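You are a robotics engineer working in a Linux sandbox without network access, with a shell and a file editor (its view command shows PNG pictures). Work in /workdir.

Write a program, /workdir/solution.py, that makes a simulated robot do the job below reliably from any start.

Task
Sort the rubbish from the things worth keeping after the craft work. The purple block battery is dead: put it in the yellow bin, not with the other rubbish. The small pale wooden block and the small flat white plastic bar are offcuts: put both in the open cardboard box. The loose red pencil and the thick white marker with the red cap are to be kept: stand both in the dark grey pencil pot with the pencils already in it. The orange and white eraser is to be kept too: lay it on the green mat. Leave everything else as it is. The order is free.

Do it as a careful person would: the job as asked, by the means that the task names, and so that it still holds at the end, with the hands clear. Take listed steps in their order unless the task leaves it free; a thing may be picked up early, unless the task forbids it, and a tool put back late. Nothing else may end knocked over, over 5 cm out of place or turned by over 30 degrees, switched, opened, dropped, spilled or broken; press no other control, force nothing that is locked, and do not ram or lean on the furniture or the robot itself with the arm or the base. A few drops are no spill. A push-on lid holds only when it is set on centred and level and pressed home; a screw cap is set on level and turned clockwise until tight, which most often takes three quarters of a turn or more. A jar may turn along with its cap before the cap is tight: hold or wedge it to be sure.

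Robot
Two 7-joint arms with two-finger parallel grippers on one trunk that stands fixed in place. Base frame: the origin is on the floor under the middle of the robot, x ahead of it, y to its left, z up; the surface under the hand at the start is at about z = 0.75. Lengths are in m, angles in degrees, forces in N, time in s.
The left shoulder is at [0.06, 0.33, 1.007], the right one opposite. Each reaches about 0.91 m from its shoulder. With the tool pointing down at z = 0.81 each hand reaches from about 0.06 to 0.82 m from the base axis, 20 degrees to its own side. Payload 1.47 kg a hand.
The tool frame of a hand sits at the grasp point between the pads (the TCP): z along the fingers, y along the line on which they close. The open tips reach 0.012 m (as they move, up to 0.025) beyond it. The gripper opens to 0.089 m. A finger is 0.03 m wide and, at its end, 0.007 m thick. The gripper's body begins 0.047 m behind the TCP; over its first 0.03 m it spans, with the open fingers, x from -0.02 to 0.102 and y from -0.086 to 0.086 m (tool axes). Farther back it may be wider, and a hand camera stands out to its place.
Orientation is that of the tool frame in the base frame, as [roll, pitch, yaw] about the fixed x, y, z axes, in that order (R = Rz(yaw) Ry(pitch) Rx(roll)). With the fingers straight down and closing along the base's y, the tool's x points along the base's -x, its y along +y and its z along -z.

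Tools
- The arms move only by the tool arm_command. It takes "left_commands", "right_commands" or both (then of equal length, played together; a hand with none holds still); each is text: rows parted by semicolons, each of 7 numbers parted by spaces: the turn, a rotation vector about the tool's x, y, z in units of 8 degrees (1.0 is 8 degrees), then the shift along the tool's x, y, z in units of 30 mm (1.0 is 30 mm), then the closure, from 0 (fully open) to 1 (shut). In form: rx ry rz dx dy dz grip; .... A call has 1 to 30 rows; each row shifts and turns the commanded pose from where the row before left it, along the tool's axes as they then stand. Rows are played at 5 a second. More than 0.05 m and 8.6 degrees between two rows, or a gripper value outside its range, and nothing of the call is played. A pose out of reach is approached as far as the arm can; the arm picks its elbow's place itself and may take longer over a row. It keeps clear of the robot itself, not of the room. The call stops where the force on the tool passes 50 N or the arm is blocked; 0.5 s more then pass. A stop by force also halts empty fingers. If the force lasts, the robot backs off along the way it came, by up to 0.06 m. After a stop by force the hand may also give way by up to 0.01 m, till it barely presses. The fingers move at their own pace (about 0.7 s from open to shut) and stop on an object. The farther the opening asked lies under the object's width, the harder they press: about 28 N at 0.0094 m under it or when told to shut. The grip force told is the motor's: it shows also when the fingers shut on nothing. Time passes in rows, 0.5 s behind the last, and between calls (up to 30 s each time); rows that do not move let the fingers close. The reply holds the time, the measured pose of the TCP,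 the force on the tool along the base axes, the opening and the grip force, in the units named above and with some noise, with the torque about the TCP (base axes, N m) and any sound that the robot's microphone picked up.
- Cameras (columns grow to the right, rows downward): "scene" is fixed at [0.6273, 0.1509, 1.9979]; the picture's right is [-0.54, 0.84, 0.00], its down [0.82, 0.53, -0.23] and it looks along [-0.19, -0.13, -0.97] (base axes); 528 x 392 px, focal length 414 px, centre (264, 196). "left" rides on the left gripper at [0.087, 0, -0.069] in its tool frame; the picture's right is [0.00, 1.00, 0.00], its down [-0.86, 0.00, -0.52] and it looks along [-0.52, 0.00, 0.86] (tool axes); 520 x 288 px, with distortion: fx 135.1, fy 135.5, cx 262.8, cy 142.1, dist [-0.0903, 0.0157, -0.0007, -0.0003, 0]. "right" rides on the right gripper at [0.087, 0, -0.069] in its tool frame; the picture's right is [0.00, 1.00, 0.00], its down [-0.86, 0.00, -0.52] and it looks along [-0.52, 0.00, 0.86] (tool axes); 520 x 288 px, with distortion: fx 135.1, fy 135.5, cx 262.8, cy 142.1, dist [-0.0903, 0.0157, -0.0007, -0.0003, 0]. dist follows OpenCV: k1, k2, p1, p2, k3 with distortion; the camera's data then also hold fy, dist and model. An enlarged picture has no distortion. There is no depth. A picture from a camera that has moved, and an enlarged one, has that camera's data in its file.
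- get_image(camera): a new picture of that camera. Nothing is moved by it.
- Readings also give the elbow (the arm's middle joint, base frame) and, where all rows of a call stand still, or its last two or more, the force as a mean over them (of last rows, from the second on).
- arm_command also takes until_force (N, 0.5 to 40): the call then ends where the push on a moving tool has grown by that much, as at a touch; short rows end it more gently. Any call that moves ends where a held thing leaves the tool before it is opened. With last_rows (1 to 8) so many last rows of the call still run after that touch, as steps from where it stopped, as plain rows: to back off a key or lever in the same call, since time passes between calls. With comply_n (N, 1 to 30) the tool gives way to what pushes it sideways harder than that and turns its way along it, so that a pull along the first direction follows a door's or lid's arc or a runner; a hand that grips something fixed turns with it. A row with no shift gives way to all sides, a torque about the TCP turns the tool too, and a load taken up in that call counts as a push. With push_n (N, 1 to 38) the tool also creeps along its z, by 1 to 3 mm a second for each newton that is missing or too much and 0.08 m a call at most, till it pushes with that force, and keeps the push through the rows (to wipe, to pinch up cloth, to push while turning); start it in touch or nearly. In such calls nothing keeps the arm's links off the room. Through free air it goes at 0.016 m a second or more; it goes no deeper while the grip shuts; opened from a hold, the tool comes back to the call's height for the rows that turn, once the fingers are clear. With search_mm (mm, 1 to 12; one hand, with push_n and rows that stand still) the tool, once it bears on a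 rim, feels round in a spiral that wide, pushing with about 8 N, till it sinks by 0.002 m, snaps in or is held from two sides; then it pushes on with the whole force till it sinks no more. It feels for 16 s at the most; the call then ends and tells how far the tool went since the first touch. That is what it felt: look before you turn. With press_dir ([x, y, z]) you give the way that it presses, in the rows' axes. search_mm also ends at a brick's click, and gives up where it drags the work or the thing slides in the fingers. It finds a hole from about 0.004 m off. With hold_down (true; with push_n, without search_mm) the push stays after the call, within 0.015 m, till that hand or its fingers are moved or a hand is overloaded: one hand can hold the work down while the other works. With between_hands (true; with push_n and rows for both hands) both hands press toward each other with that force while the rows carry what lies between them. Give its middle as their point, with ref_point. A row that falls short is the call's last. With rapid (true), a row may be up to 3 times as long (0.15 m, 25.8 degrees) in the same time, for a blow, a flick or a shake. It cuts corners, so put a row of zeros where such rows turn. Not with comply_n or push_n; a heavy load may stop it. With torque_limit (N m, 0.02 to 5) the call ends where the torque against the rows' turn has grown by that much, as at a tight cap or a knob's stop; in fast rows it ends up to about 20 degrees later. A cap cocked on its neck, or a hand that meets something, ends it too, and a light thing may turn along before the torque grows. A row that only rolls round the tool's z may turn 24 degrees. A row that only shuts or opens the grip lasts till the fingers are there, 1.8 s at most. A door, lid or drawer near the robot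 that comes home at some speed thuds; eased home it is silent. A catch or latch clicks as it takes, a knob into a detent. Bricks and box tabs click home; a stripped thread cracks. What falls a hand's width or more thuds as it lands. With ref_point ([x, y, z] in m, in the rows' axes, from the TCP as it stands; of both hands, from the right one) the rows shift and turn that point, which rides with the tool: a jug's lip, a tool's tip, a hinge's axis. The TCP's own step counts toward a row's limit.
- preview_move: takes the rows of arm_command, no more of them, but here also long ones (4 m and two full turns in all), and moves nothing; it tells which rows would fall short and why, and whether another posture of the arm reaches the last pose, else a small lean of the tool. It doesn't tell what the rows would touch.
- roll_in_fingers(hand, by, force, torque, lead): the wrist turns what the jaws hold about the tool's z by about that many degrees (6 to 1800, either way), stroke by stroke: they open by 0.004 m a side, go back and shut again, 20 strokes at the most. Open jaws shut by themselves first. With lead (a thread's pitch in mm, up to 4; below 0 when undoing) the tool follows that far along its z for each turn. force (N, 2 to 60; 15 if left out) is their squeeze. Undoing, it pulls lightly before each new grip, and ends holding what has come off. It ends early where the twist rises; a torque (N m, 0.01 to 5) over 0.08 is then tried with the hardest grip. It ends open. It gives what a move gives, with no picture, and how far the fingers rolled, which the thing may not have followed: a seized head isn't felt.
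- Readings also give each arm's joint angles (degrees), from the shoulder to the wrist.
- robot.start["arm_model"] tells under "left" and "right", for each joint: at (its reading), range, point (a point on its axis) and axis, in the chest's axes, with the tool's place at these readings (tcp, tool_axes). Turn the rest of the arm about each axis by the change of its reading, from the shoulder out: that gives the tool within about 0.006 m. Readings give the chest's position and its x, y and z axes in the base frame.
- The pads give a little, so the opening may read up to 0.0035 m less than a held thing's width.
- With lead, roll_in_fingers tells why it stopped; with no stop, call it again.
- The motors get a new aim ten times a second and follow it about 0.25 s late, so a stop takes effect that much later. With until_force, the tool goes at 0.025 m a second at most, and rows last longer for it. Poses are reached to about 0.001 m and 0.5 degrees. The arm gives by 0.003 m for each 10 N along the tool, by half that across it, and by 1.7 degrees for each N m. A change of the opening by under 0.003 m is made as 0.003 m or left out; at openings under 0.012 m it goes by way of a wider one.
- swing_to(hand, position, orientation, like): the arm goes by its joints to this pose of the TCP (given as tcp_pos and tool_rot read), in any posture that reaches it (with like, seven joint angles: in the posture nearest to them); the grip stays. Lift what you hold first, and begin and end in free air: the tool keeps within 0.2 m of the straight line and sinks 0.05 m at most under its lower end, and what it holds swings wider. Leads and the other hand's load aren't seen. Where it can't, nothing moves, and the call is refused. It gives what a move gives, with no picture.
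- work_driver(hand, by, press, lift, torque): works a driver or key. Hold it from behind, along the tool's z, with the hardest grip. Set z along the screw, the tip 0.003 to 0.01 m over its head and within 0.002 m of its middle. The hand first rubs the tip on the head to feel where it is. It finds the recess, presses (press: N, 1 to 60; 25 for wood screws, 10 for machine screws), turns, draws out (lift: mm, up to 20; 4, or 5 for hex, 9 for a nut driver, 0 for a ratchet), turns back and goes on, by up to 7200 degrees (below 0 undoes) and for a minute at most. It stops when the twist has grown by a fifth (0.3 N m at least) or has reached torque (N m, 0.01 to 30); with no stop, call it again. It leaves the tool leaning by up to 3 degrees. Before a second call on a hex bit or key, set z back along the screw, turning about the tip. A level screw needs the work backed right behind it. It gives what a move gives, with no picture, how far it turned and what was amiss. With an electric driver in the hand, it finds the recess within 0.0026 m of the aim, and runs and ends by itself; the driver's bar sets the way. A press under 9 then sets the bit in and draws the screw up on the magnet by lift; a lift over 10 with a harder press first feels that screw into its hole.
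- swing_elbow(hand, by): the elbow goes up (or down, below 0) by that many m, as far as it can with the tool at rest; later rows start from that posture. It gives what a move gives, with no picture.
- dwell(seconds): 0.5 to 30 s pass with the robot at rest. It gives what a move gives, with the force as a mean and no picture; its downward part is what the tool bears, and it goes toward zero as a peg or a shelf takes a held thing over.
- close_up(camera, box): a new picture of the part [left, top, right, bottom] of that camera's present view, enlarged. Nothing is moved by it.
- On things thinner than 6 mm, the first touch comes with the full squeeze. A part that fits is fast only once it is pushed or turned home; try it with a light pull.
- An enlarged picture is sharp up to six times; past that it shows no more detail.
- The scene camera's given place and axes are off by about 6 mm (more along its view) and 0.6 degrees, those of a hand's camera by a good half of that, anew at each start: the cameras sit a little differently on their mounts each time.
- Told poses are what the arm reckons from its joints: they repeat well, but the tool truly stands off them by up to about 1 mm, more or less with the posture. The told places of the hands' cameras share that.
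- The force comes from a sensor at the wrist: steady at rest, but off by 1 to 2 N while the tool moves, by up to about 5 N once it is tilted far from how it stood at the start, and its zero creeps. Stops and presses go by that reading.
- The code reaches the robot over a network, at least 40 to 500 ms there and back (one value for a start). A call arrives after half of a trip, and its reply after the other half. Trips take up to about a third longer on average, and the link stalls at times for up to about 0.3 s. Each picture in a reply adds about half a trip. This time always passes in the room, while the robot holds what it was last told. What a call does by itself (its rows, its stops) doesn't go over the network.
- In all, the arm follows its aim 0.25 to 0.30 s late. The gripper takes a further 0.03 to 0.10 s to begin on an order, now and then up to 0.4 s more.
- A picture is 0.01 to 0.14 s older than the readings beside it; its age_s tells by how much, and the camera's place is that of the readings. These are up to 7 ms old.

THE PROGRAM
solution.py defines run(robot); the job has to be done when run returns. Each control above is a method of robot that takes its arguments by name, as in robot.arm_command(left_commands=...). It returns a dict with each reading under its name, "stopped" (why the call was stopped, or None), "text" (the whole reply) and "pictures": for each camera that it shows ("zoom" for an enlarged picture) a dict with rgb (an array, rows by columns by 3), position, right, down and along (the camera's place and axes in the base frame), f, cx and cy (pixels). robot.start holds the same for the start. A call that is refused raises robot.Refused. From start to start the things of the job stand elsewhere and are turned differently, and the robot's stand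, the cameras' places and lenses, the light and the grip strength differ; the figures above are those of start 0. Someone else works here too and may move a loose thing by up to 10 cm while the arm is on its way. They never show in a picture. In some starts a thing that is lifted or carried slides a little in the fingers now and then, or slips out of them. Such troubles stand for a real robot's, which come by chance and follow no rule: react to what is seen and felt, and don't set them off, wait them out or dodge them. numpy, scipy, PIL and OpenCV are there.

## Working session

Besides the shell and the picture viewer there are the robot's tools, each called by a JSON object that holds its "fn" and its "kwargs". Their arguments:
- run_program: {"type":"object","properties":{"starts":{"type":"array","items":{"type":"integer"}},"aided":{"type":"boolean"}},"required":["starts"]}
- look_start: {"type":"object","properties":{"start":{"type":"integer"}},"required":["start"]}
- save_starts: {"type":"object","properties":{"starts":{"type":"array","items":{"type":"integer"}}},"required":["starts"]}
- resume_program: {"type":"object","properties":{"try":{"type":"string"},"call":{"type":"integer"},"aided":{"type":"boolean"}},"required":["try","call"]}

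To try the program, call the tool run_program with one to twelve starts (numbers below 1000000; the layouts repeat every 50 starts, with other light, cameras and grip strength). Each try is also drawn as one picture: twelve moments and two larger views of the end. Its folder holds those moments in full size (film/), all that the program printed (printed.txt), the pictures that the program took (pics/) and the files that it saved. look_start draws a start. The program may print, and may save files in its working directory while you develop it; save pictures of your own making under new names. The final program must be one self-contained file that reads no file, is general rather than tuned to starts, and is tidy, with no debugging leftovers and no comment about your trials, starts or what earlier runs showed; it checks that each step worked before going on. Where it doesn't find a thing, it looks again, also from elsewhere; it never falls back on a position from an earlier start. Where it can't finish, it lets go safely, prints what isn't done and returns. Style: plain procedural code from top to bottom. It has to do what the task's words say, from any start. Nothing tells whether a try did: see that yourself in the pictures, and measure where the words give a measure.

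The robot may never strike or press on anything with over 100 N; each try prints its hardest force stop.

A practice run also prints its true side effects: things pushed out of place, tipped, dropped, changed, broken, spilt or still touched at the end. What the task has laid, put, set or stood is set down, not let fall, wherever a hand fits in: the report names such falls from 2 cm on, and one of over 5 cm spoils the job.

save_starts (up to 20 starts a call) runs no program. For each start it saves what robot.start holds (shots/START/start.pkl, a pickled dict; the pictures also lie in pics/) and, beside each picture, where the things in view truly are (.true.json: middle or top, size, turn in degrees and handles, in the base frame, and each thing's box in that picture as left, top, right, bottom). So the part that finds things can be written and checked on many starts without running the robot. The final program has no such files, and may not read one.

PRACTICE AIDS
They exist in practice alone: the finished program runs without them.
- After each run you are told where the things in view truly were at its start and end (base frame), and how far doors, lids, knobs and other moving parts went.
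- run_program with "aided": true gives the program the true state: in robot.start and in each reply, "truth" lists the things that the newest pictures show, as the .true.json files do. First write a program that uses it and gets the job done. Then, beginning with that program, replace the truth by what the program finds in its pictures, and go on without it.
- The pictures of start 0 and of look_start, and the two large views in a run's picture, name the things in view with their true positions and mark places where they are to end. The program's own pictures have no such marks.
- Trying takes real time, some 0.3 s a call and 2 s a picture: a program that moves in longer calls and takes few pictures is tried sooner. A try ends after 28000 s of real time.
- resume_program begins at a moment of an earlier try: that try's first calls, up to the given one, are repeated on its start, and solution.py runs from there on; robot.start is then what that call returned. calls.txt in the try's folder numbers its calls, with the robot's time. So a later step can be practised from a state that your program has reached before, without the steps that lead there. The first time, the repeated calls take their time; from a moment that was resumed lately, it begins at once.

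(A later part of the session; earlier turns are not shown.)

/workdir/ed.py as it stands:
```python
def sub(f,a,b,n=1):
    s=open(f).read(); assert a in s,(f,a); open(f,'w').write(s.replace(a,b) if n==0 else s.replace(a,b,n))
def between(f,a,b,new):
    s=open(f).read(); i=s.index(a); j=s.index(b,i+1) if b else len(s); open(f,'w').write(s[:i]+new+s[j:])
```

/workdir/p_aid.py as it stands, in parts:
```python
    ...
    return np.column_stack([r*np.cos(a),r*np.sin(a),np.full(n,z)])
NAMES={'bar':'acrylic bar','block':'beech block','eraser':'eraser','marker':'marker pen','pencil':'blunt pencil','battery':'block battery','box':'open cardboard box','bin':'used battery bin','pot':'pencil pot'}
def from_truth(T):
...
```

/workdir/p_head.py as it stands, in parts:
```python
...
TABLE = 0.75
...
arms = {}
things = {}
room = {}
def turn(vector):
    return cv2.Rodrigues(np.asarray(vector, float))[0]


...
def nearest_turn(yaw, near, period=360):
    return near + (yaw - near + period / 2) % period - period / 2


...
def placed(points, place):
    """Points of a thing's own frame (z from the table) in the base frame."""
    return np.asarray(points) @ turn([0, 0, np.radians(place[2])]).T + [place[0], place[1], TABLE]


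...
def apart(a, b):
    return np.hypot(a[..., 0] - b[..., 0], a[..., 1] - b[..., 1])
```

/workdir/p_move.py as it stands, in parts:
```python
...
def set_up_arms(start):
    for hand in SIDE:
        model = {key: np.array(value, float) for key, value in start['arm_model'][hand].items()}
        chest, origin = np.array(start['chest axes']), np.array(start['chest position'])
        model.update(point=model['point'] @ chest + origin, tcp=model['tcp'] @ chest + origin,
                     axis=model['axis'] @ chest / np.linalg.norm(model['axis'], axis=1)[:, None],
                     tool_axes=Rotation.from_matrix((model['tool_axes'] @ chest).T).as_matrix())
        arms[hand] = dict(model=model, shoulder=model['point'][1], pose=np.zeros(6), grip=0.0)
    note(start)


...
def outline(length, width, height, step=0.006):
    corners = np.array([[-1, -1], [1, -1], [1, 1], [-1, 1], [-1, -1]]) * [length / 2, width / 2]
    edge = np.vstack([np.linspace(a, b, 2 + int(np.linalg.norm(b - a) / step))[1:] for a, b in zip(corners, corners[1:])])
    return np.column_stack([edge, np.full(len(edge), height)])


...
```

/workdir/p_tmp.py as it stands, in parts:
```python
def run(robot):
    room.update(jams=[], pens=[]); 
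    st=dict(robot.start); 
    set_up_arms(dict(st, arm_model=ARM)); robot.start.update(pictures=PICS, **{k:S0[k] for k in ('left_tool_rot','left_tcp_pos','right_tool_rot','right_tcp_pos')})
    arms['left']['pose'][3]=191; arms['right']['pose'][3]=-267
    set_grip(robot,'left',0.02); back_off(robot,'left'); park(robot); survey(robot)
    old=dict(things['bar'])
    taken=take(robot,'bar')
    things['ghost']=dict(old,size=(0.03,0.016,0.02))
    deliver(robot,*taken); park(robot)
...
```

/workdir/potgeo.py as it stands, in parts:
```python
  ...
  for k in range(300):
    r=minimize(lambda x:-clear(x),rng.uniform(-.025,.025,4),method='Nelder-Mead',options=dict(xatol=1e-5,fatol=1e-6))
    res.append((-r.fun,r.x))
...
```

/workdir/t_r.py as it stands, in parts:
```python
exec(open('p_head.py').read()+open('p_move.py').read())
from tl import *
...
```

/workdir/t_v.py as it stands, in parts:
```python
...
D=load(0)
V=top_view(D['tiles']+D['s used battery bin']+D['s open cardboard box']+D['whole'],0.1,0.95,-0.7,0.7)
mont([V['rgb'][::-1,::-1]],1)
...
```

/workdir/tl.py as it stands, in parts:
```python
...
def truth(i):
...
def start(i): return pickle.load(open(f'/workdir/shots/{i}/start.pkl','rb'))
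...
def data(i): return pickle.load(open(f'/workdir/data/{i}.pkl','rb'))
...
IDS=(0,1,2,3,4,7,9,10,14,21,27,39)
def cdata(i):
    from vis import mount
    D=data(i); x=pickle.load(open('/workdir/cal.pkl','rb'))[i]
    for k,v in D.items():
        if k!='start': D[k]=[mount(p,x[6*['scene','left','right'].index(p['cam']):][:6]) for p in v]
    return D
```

View /workdir/pics/z.png

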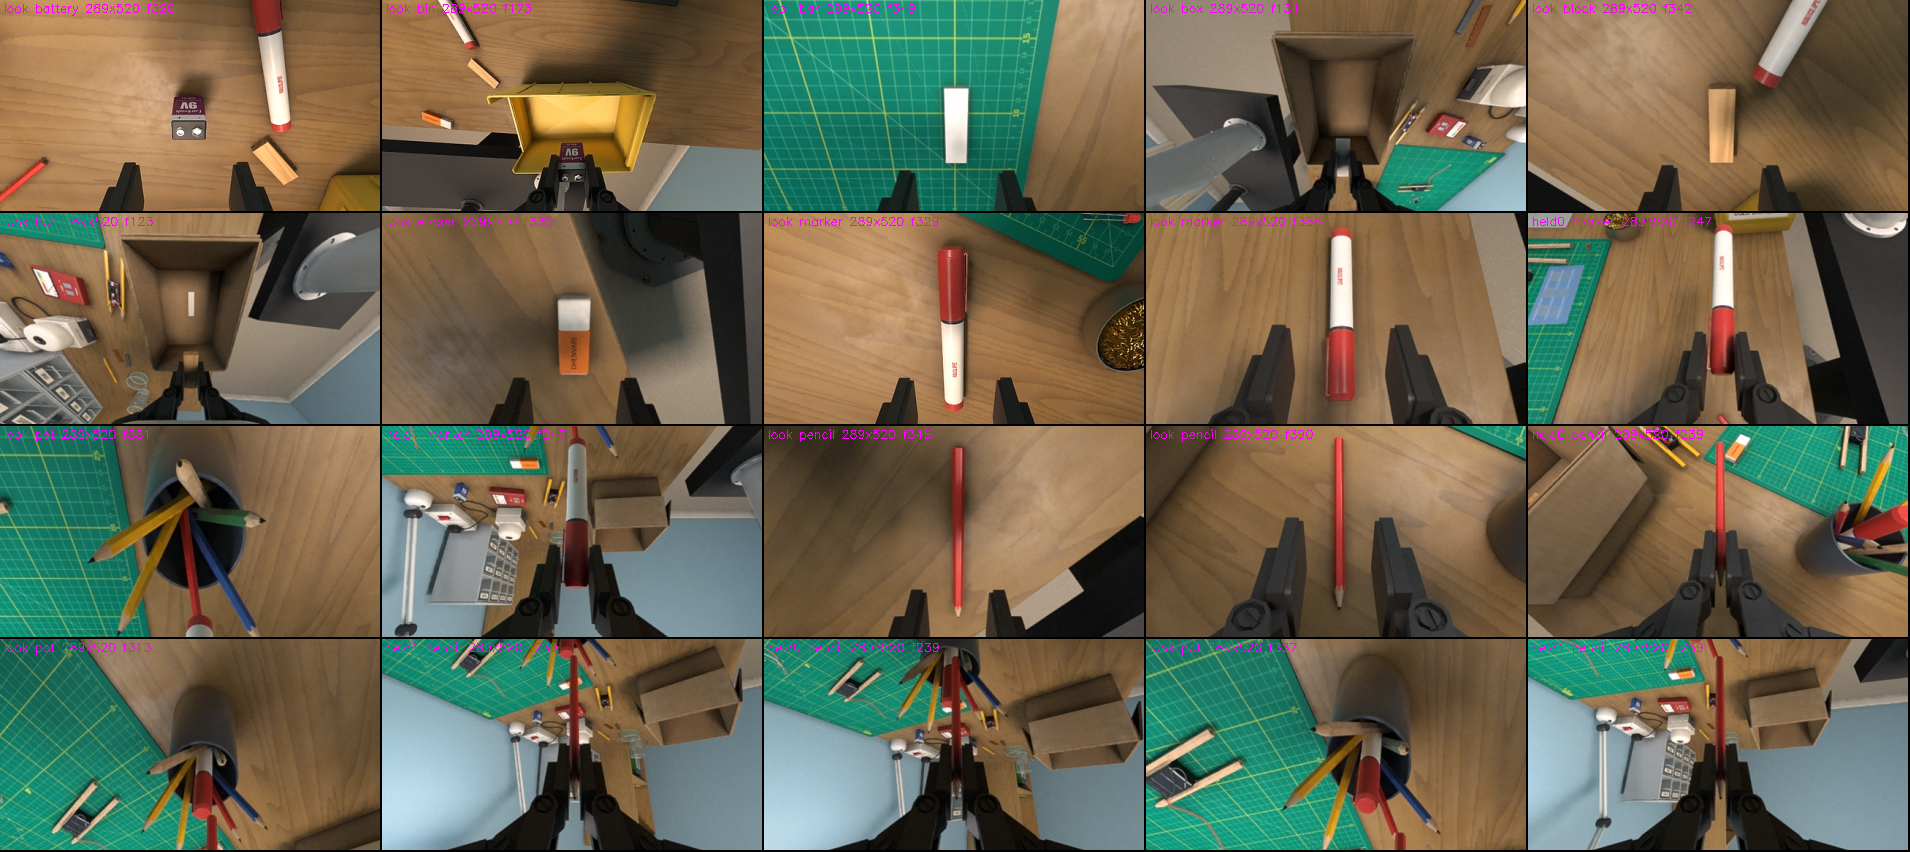

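```bash
cd /workdir && cat > p_pic.py <<'E'
# ---------------------------------------------------------------- pictures

def grid(x0, x1, y0, y1, step, z):
    x, y = np.meshgrid(np.arange(x0, x1, step), np.arange(y0, y1, step), indexing='ij')
    return np.dstack([x, y, np.full_like(x, z)])


def blur(image, sigma):
    return cv2.GaussianBlur(image, (0, 0), sigma)


def ramp(values, low, high):
    return np.clip((values - low) / (high - low), 0, 1).astype(np.float32)


def mounted(picture, fix):
    """The picture with its camera's place and axes put right by a shift and a turn."""
    axes = np.column_stack([picture['right'], picture['down'], picture['along']])
    return dict(picture, eye=picture['position'] + axes @ fix[:3], axes=axes @ turn(fix[3:]))


def project(picture, points):
    rays = (points - picture['eye']) @ picture['axes']
    return rays[..., :2] / np.maximum(rays[..., 2:], 1e-3) * picture['f'] + [picture['cx'], picture['cy']]


def on_level(picture, pixels, z):
    flat = (pixels - [picture['cx'], picture['cy']]) / picture['f']
    rays = np.concatenate([flat, np.ones_like(flat[..., :1])], -1) @ picture['axes'].T
    return picture['eye'] + rays * (z - picture['eye'][2]) / rays[..., 2:]


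def inside(picture, pixels):
    return ((pixels > 1) & (pixels < np.array(picture['rgb'].shape[1::-1]) - 2)).all(-1)


def sample(image, pixels):
    pixels = pixels.astype(np.float32)
    parts = np.array_split(pixels, len(pixels) // 30000 + 1)
    return np.concatenate([cv2.remap(image, part, None, cv2.INTER_LINEAR, borderMode=cv2.BORDER_REPLICATE) for part in parts])


def flatten(pictures, points):
    """The colours at a grid of points, each from the first picture that shows it, and where one does."""
    rgb, seen = np.zeros(points.shape, np.float32), np.zeros(points.shape[:2], bool)
    for picture in pictures:
        pixels = project(picture, points)
        new = inside(picture, pixels) & ~seen
        rgb[new] = sample(picture['rgb'], pixels)[new]
        seen |= new
    return rgb, seen


def pixels_now(robot, camera, points):
    """Where the camera's own, unenlarged picture shows the points at present."""
    lens = robot.start['pictures'][camera]
    axes, eye = np.column_stack([lens['right'], lens['down'], lens['along']]), lens['position']
    if camera in arms:
        spin = arms[camera]['axes'] @ Rotation.from_euler('xyz', robot.start[camera + '_tool_rot'], degrees=True).as_matrix().T
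        axes, eye = spin @ axes, arms[camera]['pose'][:3] + spin @ (eye - robot.start[camera + '_tcp_pos'])
    rays = (points - eye) @ axes
    rays = np.clip(rays[:, :2] / np.maximum(rays[:, 2:], 1e-3), -1.8, 1.8)
    squared = (rays ** 2).sum(1, keepdims=True)
    k1, k2 = lens.get('dist', [0, 0])[:2]
    pixels = rays * (1 + k1 * squared + k2 * squared ** 2) * lens['f'] + [lens['cx'], lens['cy']]
    return np.clip(pixels, 0, lens['rgb'].shape[1::-1])


def enlarged(robot, camera, low, high):
    picture = robot.close_up(camera=camera, box=[int(value) for value in (*low, *high)])['pictures']['zoom']
    return mounted(dict(picture, camera=camera), cameras[camera]['fix'])


def shoot(robot, camera, points):
    """A list with one enlarged picture of the points, empty if the camera doesn't face them."""
    pixels = pixels_now(robot, camera, points)
    low, high = pixels.min(0), pixels.max(0)
    return [enlarged(robot, camera, low, high)] if (high - low).min() > 12 else []


def scene_tiles(robot, area):
    """Enlarged pictures of the scene camera that cover the area, and its whole view."""
    lens = robot.start['pictures']['scene']
    size = np.array(lens['rgb'].shape[1::-1])
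    tile = size * min(1, lens['f'] / 950)
    pixels = pixels_now(robot, 'scene', grid(*area, 0.02, TABLE).reshape(-1, 3))
    low, high = pixels.min(0), pixels.max(0)
    counts = np.ceil((high - low) / tile).astype(int)
    low = np.minimum(low, size - tile)
    starts = [np.linspace(low[k], max(low[k], high[k] - tile[k]), counts[k]) for k in (0, 1)]
    corners = [np.array([left, top]) for left in starts[0] for top in starts[1]]
    return [enlarged(robot, 'scene', corner, corner + tile) for corner in corners
            if ((pixels > corner) & (pixels < corner + tile)).all(1).any()] + [enlarged(robot, 'scene', (0, 0), size)]


def chroma(rgb):
    """Lightness, redness and blueness on a log scale."""
    log = np.log(rgb.astype(np.float32) + 8)
    return log.mean(-1), log[..., 0] - log[..., 1], log[..., 2] - log[..., 1]


def wood_colour(pictures):
    _, red, blue = chroma(np.vstack([picture['rgb'].reshape(-1, 3)[::7] for picture in pictures]))
    wood = (red > 0.03) & (red < 0.45) & (blue < -0.08) & (blue > -0.6)
    return np.median(red[wood]), np.median(blue[wood])


def grain(pictures, points):
    """The fine pattern of the table's wood at a grid of points, and where there is wood."""
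    rgb, seen = flatten(pictures, points)
    log = np.log(blur(rgb, 1.0) + 8)
    warm = (log[..., 0] - log[..., 2] > 0.15) & (log[..., 0] > log[..., 1]) & seen
    even = np.abs(log - np.log(cv2.medianBlur(rgb.astype(np.uint8), 31) + 8.0)).max(2) < 0.25
    wood = cv2.erode((warm & even).astype(np.uint8), np.ones((5, 5))).astype(np.float32)
    grey = log.mean(2)
    return ((grey - blur(grey * wood, 4) / (blur(wood, 4) + 1e-6)) * wood).astype(np.float32), wood


def grain_matches(reference, picture, points, reach, half=24):
    """Pairs of points: where the picture, and where the reference, shows the same patch of wood."""
    pattern, wood = grain([picture], points)
    pairs, margin = [], reach + half
    for i in range(margin, points.shape[0] - margin, 20):
        for j in range(margin, points.shape[1] - margin, 20):
            window = np.s_[i - half:i + half + 1, j - half:j + half + 1]
            if wood[window].mean() < 0.85:
                continue
            match = cv2.matchTemplate(reference[i - margin:i + margin + 1, j - margin:j + margin + 1],
                                      pattern[window], cv2.TM_CCOEFF_NORMED)
            a, b = np.unravel_index(match.argmax(), match.shape)
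            if match[a, b] > 0.45 and min(a, b) > 0 and max(a, b) < 2 * reach:
                fine = [(v[0] - v[2]) / (2 * (v[0] + v[2] - 2 * v[1]) - 1e-9) for v in (match[a - 1:a + 2, b], match[a, b - 1:b + 2])]
                pairs.append([points[i, j], points[i, j] + 0.001 * np.array([a - reach + fine[0], b - reach + fine[1], 0])])
    return np.array(pairs).reshape(-1, 2, 3)


def fit_mounts(tiles, views):
    """Find how the cameras sit on their mounts: all must show the table's grain at the same places."""
    points = grid(0.18, 0.70, -0.36, 0.36, 0.001, TABLE)
    spread = np.r_[[0.008] * 3, [0.01] * 3, ([0.004] * 3 + [0.006] * 3) * 2]
    names, fixes = ['scene', 'left', 'right'], np.zeros(18)

    def fixed(picture, fixes):
        return mounted(picture, fixes.reshape(3, 6)[names.index(picture['camera'])])

    def misfit(fixes):
        misses = [on_level(fixed(view, fixes), own, TABLE) - on_level(fixed(tiles[0], fixes), other, TABLE)
                  for view, own, other in links]
        return np.r_[np.concatenate(misses)[:, :2].ravel() / tolerance, fixes / spread]

    for reach, tolerance in ((34, 0.003), (4, 0.0006)):
        reference, links = grain([fixed(tile, fixes) for tile in tiles], points)[0], []
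        for view in views:
            pairs = grain_matches(reference, fixed(view, fixes), points, reach)
            links.append((view, project(fixed(view, fixes), pairs[:, 0]), project(fixed(tiles[0], fixes), pairs[:, 1])))
        fixes = least_squares(misfit, fixes, loss='cauchy', x_scale=spread).x
    LOG('cal', [len(link[1]) for link in links], np.median(np.abs(misfit(fixes))) * tolerance)
    for name, fix in zip(names, fixes.reshape(3, 6)):
        cameras[name] = dict(fix=fix, wood=wood_colour([picture for picture in tiles + views if picture['camera'] == name]))


E
cat > p_det.py <<'E'
# ---------------------------------------------------------------- finding things in pictures

def top_view(pictures, area, step=0.001):
    """The pictures laid flat on the table's plane, with a map for each kind of colour."""
    eye, wood = pictures[0]['eye'], cameras[pictures[0]['camera']]['wood']
    rgb, seen = flatten(pictures, grid(*area, step, TABLE))
    light, red, blue = chroma(blur(rgb, 0.6))
    red, blue = red - wood[0], blue - wood[1]
    green = ramp(red, -0.45, -0.8) * ramp(blue, 0.5, 0.35)
    yellow = ramp(blue, -0.25, -0.45) * ramp(np.abs(red), 0.25, 0.15)
    brown = ramp(np.abs(red), 0.22, 0.13) * ramp(np.abs(blue), 0.22, 0.12)
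    grey = ramp(blue, 0.08, 0.18) * ramp(red, 0.03, -0.06) * ramp(red, -0.5, -0.35)
    fine = light - blur(light, 0.004 / step)
    every = round(0.004 / step)
    ground = (seen & (np.maximum(green, brown) > 0.5))[::every, ::every].astype(np.float32)
    level = (light + 0.3 * green)[::every, ::every]
    filled = np.where(ground > 0, level, (blur(level * ground, 6) + 1e-3 * np.median(level)) / (blur(ground, 6) + 1e-3))
    shade = cv2.medianBlur(np.clip(filled * 40, 0, 255).astype(np.uint8), 19).astype(np.float32) / 40
    light = light - cv2.resize(blur(shade, 1.5), light.shape[::-1])
    maps = dict(green=green, yellow=yellow, brown=brown,
                white=grey * ramp(light, 0.25, 0.5),
                slate=grey * ramp(light, 0.05, -0.15),
                metal=grey * ramp(light, -0.15, 0.3),
                pale=brown * ramp(light, 0.12, 0.32),
                dark=ramp(light, -0.35, -0.7),
                red=ramp(red, 0.06, 0.3) * ramp(blue, 0.0, 0.1) * ramp(light, -0.9, -0.6),
                orange=(ramp(red, -0.12, -0.03) * ramp(blue, 0.22, 0.12) * ramp(light + red - np.minimum(blue, 0), 0.12, 0.32)
                        * ramp(red - 0.25 * np.minimum(blue, 0), 0.75, 0.6)),
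                purple=ramp(light, 0.0, -0.25) * ramp(red, -0.05, 0.08) * ramp(blue, 0.15, 0.28),
                bare=np.maximum(brown * ramp(light, 0.33, 0.25) * ramp(light, -0.7, -0.5), green),
                ridge=ramp(fine, -0.03, 0.09), groove=ramp(fine, 0.03, -0.07))
    return dict({key: value * seen for key, value in maps.items()}, rgb=rgb, seen=seen, step=step, eye=eye,
                axes=np.array([[0.0, 1, 0], [1, 0, 0], [0, 0, -1]]), f=(eye[2] - TABLE) / step,
                cx=(eye[1] - area[2]) / step, cy=(eye[0] - area[0]) / step, L=light, U=red, V=blue)


def patch(x0, x1, y0, y1, z, count=24):
    """Points spread evenly over a level rectangle."""
    along, across = (np.arange(count) + 0.5) / count, (np.arange(count) * 0.618034 % 1 * (count - 1) + 0.5) / count
    a, b = (along, across) if x1 - x0 >= y1 - y0 else (across, along)
    return np.column_stack([x0 + a * (x1 - x0), y0 + b * (y1 - y0), np.full(count, z)])


def ring(radius, z, count=48):
    angles = np.arange(count) * 2 * np.pi / count
    return np.column_stack([radius * np.cos(angles), radius * np.sin(angles), np.full(count, z)])


def face(colour, x0, x1, width, z, ends=(0, 1), rim=0.004):
    """Terms for a rectangle that has the colour while its surroundings don't."""
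    half = width / 2
    round_it = [patch(x0, x1, half, half + rim, z), patch(x0, x1, -half - rim, -half, z)]
    round_it += [patch(x, x + rim, -half, half, z) for x in np.array([x0 - rim, x1])[list(ends)]]
    return [(colour, patch(x0, x1, -half, half, z, 48), 1)] + [(colour, points, -0.8) for points in round_it]


def lip(x0, x1, y0, y1, z, inward):
    """Terms for the lit top edge of a wall with shade inside it."""
    return [('ridge', patch(x0, x1, y0, y1, z), 0.9), ('groove', patch(x0, x1, y0, y1, z) + [*inward, 0], 0.7)]


# For each thing, the ways it may lie: its size so, and terms (colour, points, weight; below 0 for "not this colour").
LOOKS = {
    'bar': [((0.06, 0.016, 0.005), face('white', -0.03, 0.03, 0.016, 0.007))],
    'block': [((0.06, 0.018, 0.009), face('pale', -0.03, 0.03, 0.018, 0.009))],
    'eraser': [((0.062, 0.022, 0.012), face('white', 0.0085, 0.031, 0.022, 0.012)
                + face('orange', -0.0295, 0.0085, 0.023, 0.012, ends=(0,)))],
    'marker': [((0.135, 0.018, 0.018), face('red', 0.021, 0.068, 0.018, 0.01, ends=(1,), rim=0.006)
                + face('white', -0.06, 0.018, 0.017, 0.01))],
    'pencil': [((0.138, 0.008, 0.007), face('red', -0.069, 0.0525, 0.008, 0.004)
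                + [('bare', np.vstack([patch(-0.07, 0.07, y, y + 0.004, 0) for y in (-0.014, 0.01)]), 0.9)])],
    'battery': [((0.026, 0.018, 0.049),
                 [('slate', np.vstack([patch(-0.012, 0.012, y - 0.0015, y + 0.0015, 0.046, 12) for y in (0.0062, -0.0062)]
                                      + [patch(x - 0.001, x + 0.001, -0.005, 0.005, 0.046, 5) for x in (-0.0115, 0, 0.0115)]), 1)]
                 + [('metal', ring(0.0018, 0.048, 6) + [x, 0, 0], 1) for x in (0.0064, -0.0064)]
                 + [('bare', ring(0.045, 0, 16), 0.7)])],
    'box': [((0.208, 0.247, 0.14), [('brown', patch(-0.07, 0.07, -0.09, 0.09, 0.14, 8), 1)]
             + lip(-0.085, -0.081, -0.1, 0.1, 0.14, (0.0045, 0)) + lip(0.081, 0.085, -0.1, 0.1, 0.14, (-0.0045, 0))
             + lip(-0.08, 0.08, 0.1015, 0.1055, 0.14, (0, -0.0045)) + lip(-0.08, 0.08, -0.1055, -0.1015, 0.14, (0, 0.0045)))],
    'pot': [((0.072, 0.072, 0.095), [('dark', np.vstack([ring(radius, 0.095, 16) for radius in (0.012, 0.022, 0.028)]), 1),
                                     ('ridge', ring(0.035, 0.095), 0.9), ('groove', ring(0.031, 0.095), 0.9),
                                     ('bare', ring(0.075, 0, 24), 0.9)])],
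}


def rate(view, terms, places, floor=0.0):
    """How well the view fits the terms at each place, from 0 to 1. Places that sink to the floor are given up."""
    total = np.ones(len(places), np.float32)
    spots = ((places[:, 0] - view['eye'][0]) * 1j + places[:, 1] - view['eye'][1]).astype(np.complex64)
    spins = np.exp(-1j * np.radians(places[:, 2])).astype(np.complex64)
    for colour, points, weight in terms:
        alive = np.flatnonzero(total > floor)
        if len(alive):
            offsets = (points[:, 0] * 1j + points[:, 1]).astype(np.complex64)
            gain = (view['f'] / (view['eye'][2] - TABLE - points[:, 2])).astype(np.float32)
            pixels = (spots[alive, None] + spins[alive, None] * offsets) * gain + np.complex64(view['cx'] + 1j * view['cy'])
            share = sample(view[colour], pixels.view(np.float32).reshape(len(alive), -1, 2)).mean(1)
            total[alive] *= 1 - weight * (1 - share) if weight > 0 else 1 + weight * share
    return total


def best_fits(view, size, terms, area):
    """The places within the area where the terms fit best, each with its rating."""
    step, turn_step = (0.004 if size[1] > 0.1 else 0.002), (3 if size[0] > 0.1 else 8)
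    colour, points, _ = terms[0]
    anchor = points.mean(0)
    spots = grid(*area, step, TABLE + anchor[2])
    spots = spots[sample(blur(view[colour], 0.002 / view['step']), project(view, spots)) > 0.2]
    yaws = np.arange(0, 1 if size[0] == size[1] else 360 if size[0] > 0.061 and size[1] < 0.1 else 180, turn_step)
    shifts = np.column_stack([anchor[0] * np.cos(np.radians(yaws)), anchor[0] * np.sin(np.radians(yaws)), -yaws])
    places = (spots[:, None] * [1, 1, 0] - shifts).reshape(-1, 3)
    if not len(places):
        return []
    ratings = np.concatenate([rate(view, terms, part, 0.015) for part in np.array_split(places, len(places) // 60000 + 1)])
    cube = np.stack(np.meshgrid(*[np.linspace(-1, 1, 5)] * 3), -1).reshape(-1, 3) * [step, step, turn_step]
    fits = []
    for _ in range(5):
        place = places[ratings.argmax()]
        ratings[(apart(places, place) < 0.012) & (np.abs(nearest_turn(places[:, 2] - place[2], 0)) < 20)] = 0
        for scale in (1, 1, 0.5, 0.25, 0.12):
            near = rate(view, terms, place + scale * cube)
            place = place + scale * cube[near.argmax()]
        fits.append((float(near.max()), place))
    return fits


def fit_bin(view):
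    """The bin's place, from the yellow outline that its eight corners make, and how well that fits."""
    yellow = cv2.morphologyEx(view['yellow'], cv2.MORPH_OPEN, np.ones((round(0.014 / view['step']),) * 2))
    count, labels, stats, middles = cv2.connectedComponentsWithStats((yellow > 0.5).astype(np.uint8))
    if count < 2:
        return []
    biggest = 1 + stats[1:, cv2.CC_STAT_AREA].argmax()
    corners = np.vstack([outline(0.145, 0.23, 0, 1), outline(0.15, 0.235, 0.125, 1)])
    soft = blur(view['yellow'], 0.0015 / view['step'])

    def misfit(place):
        hull = cv2.convexHull(project(view, placed(corners, place)).astype(np.float32))[:, 0]
        edges = np.roll(hull, -1, 0) - hull
        points = hull[:, None] + edges[:, None] * np.linspace(0.03, 0.97, 30)[:, None]
        outward = (edges[:, ::-1] * [1, -1] / np.linalg.norm(edges, axis=1)[:, None])[:, None] / view['step']
        fit = sum(sample(soft, points - depth * outward) - sample(soft, points + depth * outward) for depth in (0.002, 0.006, 0.015))
        return -np.average(fit.mean(1), weights=np.linalg.norm(edges, axis=1)) / 3

    middle = on_level(view, middles[biggest], TABLE + 0.07)
    starts = sorted((np.r_[middle[:2], yaw] for yaw in range(0, 180, 10)), key=misfit)[:3]
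    fits = [minimize(misfit, start, method='Nelder-Mead',
                     options=dict(initial_simplex=start + np.diag([0, 0.01, 0.01, 6])[:, 1:], xatol=0.01, fatol=1e-4)) for start in starts]
    return [(-fit.fun, fit.x) for fit in fits]


def locate(view, name, area):
    """All fits of the thing within the area, the best first."""
    if name == 'bin':
        found = [dict(rating=rating, place=place, size=(0.15, 0.235, 0.125)) for rating, place in fit_bin(view)]
    else:
        found = [dict(rating=rating, place=place, size=size)
                 for size, terms in LOOKS[name] for rating, place in best_fits(view, size, terms, area)]
    return sorted(found, key=lambda thing: -thing['rating'])


E
python3 - <<'E'
from ed import *
sub('p_head.py','things = {}','cameras = {}\nthings = {}')
E
cat > lib.py <<'E'
import pickle, json, time, sys, glob
exec(''.join(open('/workdir/p_%s.py'%p).read() for p in ('head','pic','det','move')))
from tl import truth, start, data, mont, IDS
np.set_printoptions(precision=3,suppress=True,linewidth=200)
def LOG(*a): pass
N={'bar':'acrylic bar','block':'beech block','eraser':'eraser','marker':'marker pen','pencil':'blunt pencil','battery':'block battery','box':'open cardboard box','bin':'used battery bin','pot':'pencil pot'}
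CAL=pickle.load(open('/workdir/cal.pkl','rb'))
def fixp(p,i):
    c=p.get('camera') or p['cam']; return mounted(dict(p,camera=c),CAL[i][6*['scene','left','right'].index(c):][:6])
def load(i):
    D=data(i)
    for k in D:
        if k!='start': D[k]=[fixp(p,i) for p in D[k]]
    for c in ('scene','left','right'): cameras[c]=dict(wood=wood_colour([p for p in D['tiles']+D['cal'] if p['camera']==c]))
    return D
def rep(n,f,t):
    per={'bar':180,'block':180,'box':180,'bin':180,'battery':180,'pot':1e-9}.get(n,360)
    if not f: return 'none'.ljust(30)
    p=f[0]['place']; e=(p[:2]-t['centre'][:2])*1e3; other=max([0]+[g['rating'] for g in f if np.hypot(*(g['place'][:2]-t['centre'][:2]))>0.03])
    return '%.2f/%.2f %4.1f %4.1f %4.0f%s'%(f[0]['rating'],other,*e,(p[2]-t['yaw']+per/2)%per-per/2,'!!' if np.hypot(*e)>6 else '  ')
E
cat > t_d1.py <<'E'
from lib import *
names=sys.argv[1:] or list(N); tm={n:0 for n in names}; print('  ',*[n.ljust(26) for n in names])
for i in IDS:
    D=load(i); T=truth(i); t0=time.time()
    V=top_view(D['tiles']+D['s used battery bin']+D['s open cardboard box']+D['whole'],(0.1,0.95,-0.85,0.9)); tv=time.time()-t0
    s='%2d'%i
    for n in names:
        t0=time.time()
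        area={'box':(0.22,0.6,0.1,0.72)}.get(n,(0.18,0.8,-0.48,0.45))
        s+=' '+rep(n,locate(V,n,area),T[N[n]]); tm[n]+=time.time()-t0
    print(s)
print({n:round(t/12,1) for n,t in tm.items()},tv)
E
python3 t_d1.py bin box pot battery pencil marker
```

```text
   bin                        box                        pot                        battery                    pencil                     marker                    
 0 0.85/0.00  1.4 -3.5   -0   0.01/0.01 74.1  4.3   -5!! 0.37/0.27  0.0  4.6   -0   1.00/0.54  0.7  0.8    1   0.46/0.32 14.4 -6.4  179!! 0.37/0.09 -0.1 -0.8   -1  
 1 0.75/0.00  2.7 -0.9   -0   0.16/0.02  0.3 -0.4    0   0.48/0.22 -1.1 -0.7   -0   0.81/0.52  0.2 -0.7   -0   0.46/0.32 10.8 -13.4  180!! 0.48/0.12 -1.7 -0.0   -0  
 2 0.73/0.00 -2.0 -0.7   -0   0.16/0.02  5.6  0.1   -1   0.46/0.21  1.0  0.3   -0   0.96/0.55 -0.8  0.3   -0   0.60/0.39 13.3 -11.1  179!! 0.50/0.09 -1.4  1.2   -1  
 3 0.32/0.32 -50.4 18.7   89!! 0.11/0.02  3.9 -8.9   -0!! 0.51/0.23  0.0 -1.2   -0   0.96/0.51  1.7 -1.5   -1   0.44/0.37 18.1  1.0 -180!! 0.57/0.12  0.7  0.8   -0  
 4 0.68/0.00 -0.2 -1.9    0   0.18/0.03 -2.4  4.6   -1   0.49/0.25 -0.6  0.9   -0   0.94/0.54  0.7  0.5   -1   0.53/0.00 -2.2  1.5   -1   0.51/0.12  1.1  0.1   -0  
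 7 0.62/0.00 -0.3 -0.4   -0   0.23/0.03  2.8  1.1    0   0.50/0.22 -0.4 -1.7   -0   0.95/0.62 -0.2  0.7   -6   0.63/0.31 -0.4  0.7    0   0.51/0.07 -1.6 -0.6   -1  
 9 0.77/0.00 -2.8 -1.9   -1   0.14/0.03  2.4  2.3   -1   0.42/0.17  0.6 -1.4   -0   0.63/0.58 -1.5  0.8   -2   0.64/0.30  0.8 -0.7   -1   0.43/0.12 -2.4 -1.2   -2  
10 0.69/0.00  2.6 -4.1    0   0.19/0.02 -7.1  4.6    0!! 0.43/0.22 -2.1  0.4   -0   0.98/0.57 -0.7 -0.6    1   0.62/0.32 -18.8  5.8 -180!! 0.41/0.05 -1.8 -0.3   -1  
14 0.80/0.00  1.8 -1.6   -0   0.22/0.02  2.1 -1.0    0   0.41/0.25  0.0  0.5   -0   0.94/0.50  0.9  0.0   -2   0.37/0.35 -0.1  0.3    0   0.50/0.08 -1.7  1.6   -1  
21 0.65/0.00  2.8 -0.7    0   0.16/0.04  3.5 -4.2    0   0.43/0.00 -0.6 -0.4   -0   1.00/0.62  0.4 -0.6   -4   0.62/0.34 -9.7 -14.4  179!! 0.56/0.00 -0.1 -0.4   -1  
27 0.80/0.00  3.1 -2.3    0   0.15/0.00 -4.1  1.1    1   0.45/0.00 -2.9  1.1   -0   0.99/0.61  0.4 -0.4    2   0.63/0.34 -1.1 -0.3    1   0.56/0.07  1.2  0.5   -0  
39 0.67/0.00  3.6 -3.3    1   0.08/0.00 -5.2 -1.8    0   0.37/0.22 -2.1  0.8   -0   0.88/0.00  0.7  1.1   -1   0.65/0.00  1.6 -19.2  180!! 0.40/0.06 -2.3 -1.0   -1  
{'bin': 0.1, 'box': 1.4, 'pot': 0.1, 'battery': 0.3, 'pencil': 0.5, 'marker': 0.4} 1.0004675388336182
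```

```bash
cd /workdir && ls && wc -l p_*.py && cat p_head.py p_pic.py
```

```text
cal.pkl
data
det.py
ed.py
kin.py
lg.sh
lib.py
mlib.py
mont.py
old
p_aid.py
p_det.py
p_dev.py
p_head.py
p_job.py
p_move.py
p_pic.py
p_tmp.py
pics
potgeo.py
runs
shots
solution.py
start0
t_cal.py
t_d1.py
t_det.py
t_h.py
t_k.py
t_p.py
t_q.py
t_q2.py
t_r.py
t_v.py
tl.py
vis.py
   55 p_aid.py
  161 p_det.py
   36 p_dev.py
   60 p_head.py
  360 p_job.py
  243 p_move.py
  161 p_pic.py
   12 p_tmp.py
 1088 total
"""Sort the craft table: battery to the bin, offcuts to the box, pens to the pot, eraser to the mat.

A pose is [x, y, z, yaw, tilt, roll] in m and degrees: the tool points down, is turned by yaw, and
is leant by tilt about the line on which its fingers close and by roll across it. A place is [x, y, yaw].
"""
import cv2
import numpy as np
from scipy.optimize import least_squares, minimize
from scipy.spatial.transform import Rotation

TABLE = 0.75
FLOOR = TABLE + 0.003
HIGH = TABLE + 0.25
SIDE = {'left': 1, 'right': -1}
HOME = {'battery': 'bin', 'bar': 'box', 'block': 'box', 'eraser': 'mat', 'marker': 'pot', 'pencil': 'pot'}
PEN_HOLD = {'marker': 0.058, 'pencil': 0.048}
PEN_TILTS = (55, 45)
FULL_WIDTH = 0.089
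POT_INSIDE, POT_HEIGHT = 0.0325, 0.095

arms = {}
cameras = {}
things = {}
room = {}


def turn(vector):
    return cv2.Rodrigues(np.asarray(vector, float))[0]


def turn_between(a, b):
    return cv2.Rodrigues(a.T @ b)[0].ravel()


def heading(yaw):
    return np.array([np.cos(np.radians(yaw)), np.sin(np.radians(yaw)), 0])


def nearest_turn(yaw, near, period=360):
    return near + (yaw - near + period / 2) % period - period / 2


def frame(pose):
    yaw, tilt, roll = np.radians(pose[3:])
    return turn([0, 0, yaw]) @ turn([0, np.pi + tilt, 0]) @ turn([roll, 0, 0])


def placed(points, place):
    """Points of a thing's own frame (z from the table) in the base frame."""
    return np.asarray(points) @ turn([0, 0, np.radians(place[2])]).T + [place[0], place[1], TABLE]


def raised(pose, by):
    return pose + [0, 0, by, 0, 0, 0]


def apart(a, b):
    return np.hypot(a[..., 0] - b[..., 0], a[..., 1] - b[..., 1])


# ---------------------------------------------------------------- pictures

def grid(x0, x1, y0, y1, step, z):
    x, y = np.meshgrid(np.arange(x0, x1, step), np.arange(y0, y1, step), indexing='ij')
    return np.dstack([x, y, np.full_like(x, z)])


def blur(image, sigma):
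    return cv2.GaussianBlur(image, (0, 0), sigma)


def ramp(values, low, high):
    return np.clip((values - low) / (high - low), 0, 1).astype(np.float32)


def mounted(picture, fix):
    """The picture with its camera's place and axes put right by a shift and a turn."""
    axes = np.column_stack([picture['right'], picture['down'], picture['along']])
    return dict(picture, eye=picture['position'] + axes @ fix[:3], axes=axes @ turn(fix[3:]))


def project(picture, points):
    rays = (points - picture['eye']) @ picture['axes']
    return rays[..., :2] / np.maximum(rays[..., 2:], 1e-3) * picture['f'] + [picture['cx'], picture['cy']]


def on_level(picture, pixels, z):
    flat = (pixels - [picture['cx'], picture['cy']]) / picture['f']
    rays = np.concatenate([flat, np.ones_like(flat[..., :1])], -1) @ picture['axes'].T
    return picture['eye'] + rays * (z - picture['eye'][2]) / rays[..., 2:]


def inside(picture, pixels):
    return ((pixels > 1) & (pixels < np.array(picture['rgb'].shape[1::-1]) - 2)).all(-1)


def sample(image, pixels):
    pixels = pixels.astype(np.float32)
    parts = np.array_split(pixels, len(pixels) // 30000 + 1)
    return np.concatenate([cv2.remap(image, part, None, cv2.INTER_LINEAR, borderMode=cv2.BORDER_REPLICATE) for part in parts])


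def flatten(pictures, points):
    """The colours at a grid of points, each from the first picture that shows it, and where one does."""
    rgb, seen = np.zeros(points.shape, np.float32), np.zeros(points.shape[:2], bool)
    for picture in pictures:
        pixels = project(picture, points)
        new = inside(picture, pixels) & ~seen
        rgb[new] = sample(picture['rgb'], pixels)[new]
        seen |= new
    return rgb, seen


def pixels_now(robot, camera, points):
    """Where the camera's own, unenlarged picture shows the points at present."""
    lens = robot.start['pictures'][camera]
    axes, eye = np.column_stack([lens['right'], lens['down'], lens['along']]), lens['position']
    if camera in arms:
        spin = arms[camera]['axes'] @ Rotation.from_euler('xyz', robot.start[camera + '_tool_rot'], degrees=True).as_matrix().T
        axes, eye = spin @ axes, arms[camera]['pose'][:3] + spin @ (eye - robot.start[camera + '_tcp_pos'])
    rays = (points - eye) @ axes
    rays = np.clip(rays[:, :2] / np.maximum(rays[:, 2:], 1e-3), -1.8, 1.8)
    squared = (rays ** 2).sum(1, keepdims=True)
    k1, k2 = lens.get('dist', [0, 0])[:2]
    pixels = rays * (1 + k1 * squared + k2 * squared ** 2) * lens['f'] + [lens['cx'], lens['cy']]
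    return np.clip(pixels, 0, lens['rgb'].shape[1::-1])


def enlarged(robot, camera, low, high):
    picture = robot.close_up(camera=camera, box=[int(value) for value in (*low, *high)])['pictures']['zoom']
    return mounted(dict(picture, camera=camera), cameras[camera]['fix'])


def shoot(robot, camera, points):
    """A list with one enlarged picture of the points, empty if the camera doesn't face them."""
    pixels = pixels_now(robot, camera, points)
    low, high = pixels.min(0), pixels.max(0)
    return [enlarged(robot, camera, low, high)] if (high - low).min() > 12 else []


def scene_tiles(robot, area):
    """Enlarged pictures of the scene camera that cover the area, and its whole view."""
    lens = robot.start['pictures']['scene']
    size = np.array(lens['rgb'].shape[1::-1])
    tile = size * min(1, lens['f'] / 950)
    pixels = pixels_now(robot, 'scene', grid(*area, 0.02, TABLE).reshape(-1, 3))
    low, high = pixels.min(0), pixels.max(0)
    counts = np.ceil((high - low) / tile).astype(int)
    low = np.minimum(low, size - tile)
    starts = [np.linspace(low[k], max(low[k], high[k] - tile[k]), counts[k]) for k in (0, 1)]
    corners = [np.array([left, top]) for left in starts[0] for top in starts[1]]
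    return [enlarged(robot, 'scene', corner, corner + tile) for corner in corners
            if ((pixels > corner) & (pixels < corner + tile)).all(1).any()] + [enlarged(robot, 'scene', (0, 0), size)]


def chroma(rgb):
    """Lightness, redness and blueness on a log scale."""
    log = np.log(rgb.astype(np.float32) + 8)
    return log.mean(-1), log[..., 0] - log[..., 1], log[..., 2] - log[..., 1]


def wood_colour(pictures):
    _, red, blue = chroma(np.vstack([picture['rgb'].reshape(-1, 3)[::7] for picture in pictures]))
    wood = (red > 0.03) & (red < 0.45) & (blue < -0.08) & (blue > -0.6)
    return np.median(red[wood]), np.median(blue[wood])


def grain(pictures, points):
    """The fine pattern of the table's wood at a grid of points, and where there is wood."""
    rgb, seen = flatten(pictures, points)
    log = np.log(blur(rgb, 1.0) + 8)
    warm = (log[..., 0] - log[..., 2] > 0.15) & (log[..., 0] > log[..., 1]) & seen
    even = np.abs(log - np.log(cv2.medianBlur(rgb.astype(np.uint8), 31) + 8.0)).max(2) < 0.25
    wood = cv2.erode((warm & even).astype(np.uint8), np.ones((5, 5))).astype(np.float32)
    grey = log.mean(2)
    return ((grey - blur(grey * wood, 4) / (blur(wood, 4) + 1e-6)) * wood).astype(np.float32), wood


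def grain_matches(reference, picture, points, reach, half=24):
    """Pairs of points: where the picture, and where the reference, shows the same patch of wood."""
    pattern, wood = grain([picture], points)
    pairs, margin = [], reach + half
    for i in range(margin, points.shape[0] - margin, 20):
        for j in range(margin, points.shape[1] - margin, 20):
            window = np.s_[i - half:i + half + 1, j - half:j + half + 1]
            if wood[window].mean() < 0.85:
                continue
            match = cv2.matchTemplate(reference[i - margin:i + margin + 1, j - margin:j + margin + 1],
                                      pattern[window], cv2.TM_CCOEFF_NORMED)
            a, b = np.unravel_index(match.argmax(), match.shape)
            if match[a, b] > 0.45 and min(a, b) > 0 and max(a, b) < 2 * reach:
                fine = [(v[0] - v[2]) / (2 * (v[0] + v[2] - 2 * v[1]) - 1e-9) for v in (match[a - 1:a + 2, b], match[a, b - 1:b + 2])]
                pairs.append([points[i, j], points[i, j] + 0.001 * np.array([a - reach + fine[0], b - reach + fine[1], 0])])
    return np.array(pairs).reshape(-1, 2, 3)


def fit_mounts(tiles, views):
    """Find how the cameras sit on their mounts: all must show the table's grain at the same places."""
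    points = grid(0.18, 0.70, -0.36, 0.36, 0.001, TABLE)
    spread = np.r_[[0.008] * 3, [0.01] * 3, ([0.004] * 3 + [0.006] * 3) * 2]
    names, fixes = ['scene', 'left', 'right'], np.zeros(18)

    def fixed(picture, fixes):
        return mounted(picture, fixes.reshape(3, 6)[names.index(picture['camera'])])

    def misfit(fixes):
        misses = [on_level(fixed(view, fixes), own, TABLE) - on_level(fixed(tiles[0], fixes), other, TABLE)
                  for view, own, other in links]
        return np.r_[np.concatenate(misses)[:, :2].ravel() / tolerance, fixes / spread]

    for reach, tolerance in ((34, 0.003), (4, 0.0006)):
        reference, links = grain([fixed(tile, fixes) for tile in tiles], points)[0], []
        for view in views:
            pairs = grain_matches(reference, fixed(view, fixes), points, reach)
            links.append((view, project(fixed(view, fixes), pairs[:, 0]), project(fixed(tiles[0], fixes), pairs[:, 1])))
        fixes = least_squares(misfit, fixes, loss='cauchy', x_scale=spread).x
    LOG('cal', [len(link[1]) for link in links], np.median(np.abs(misfit(fixes))) * tolerance)
    for name, fix in zip(names, fixes.reshape(3, 6)):
        cameras[name] = dict(fix=fix, wood=wood_colour([picture for picture in tiles + views if picture['camera'] == name]))
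```

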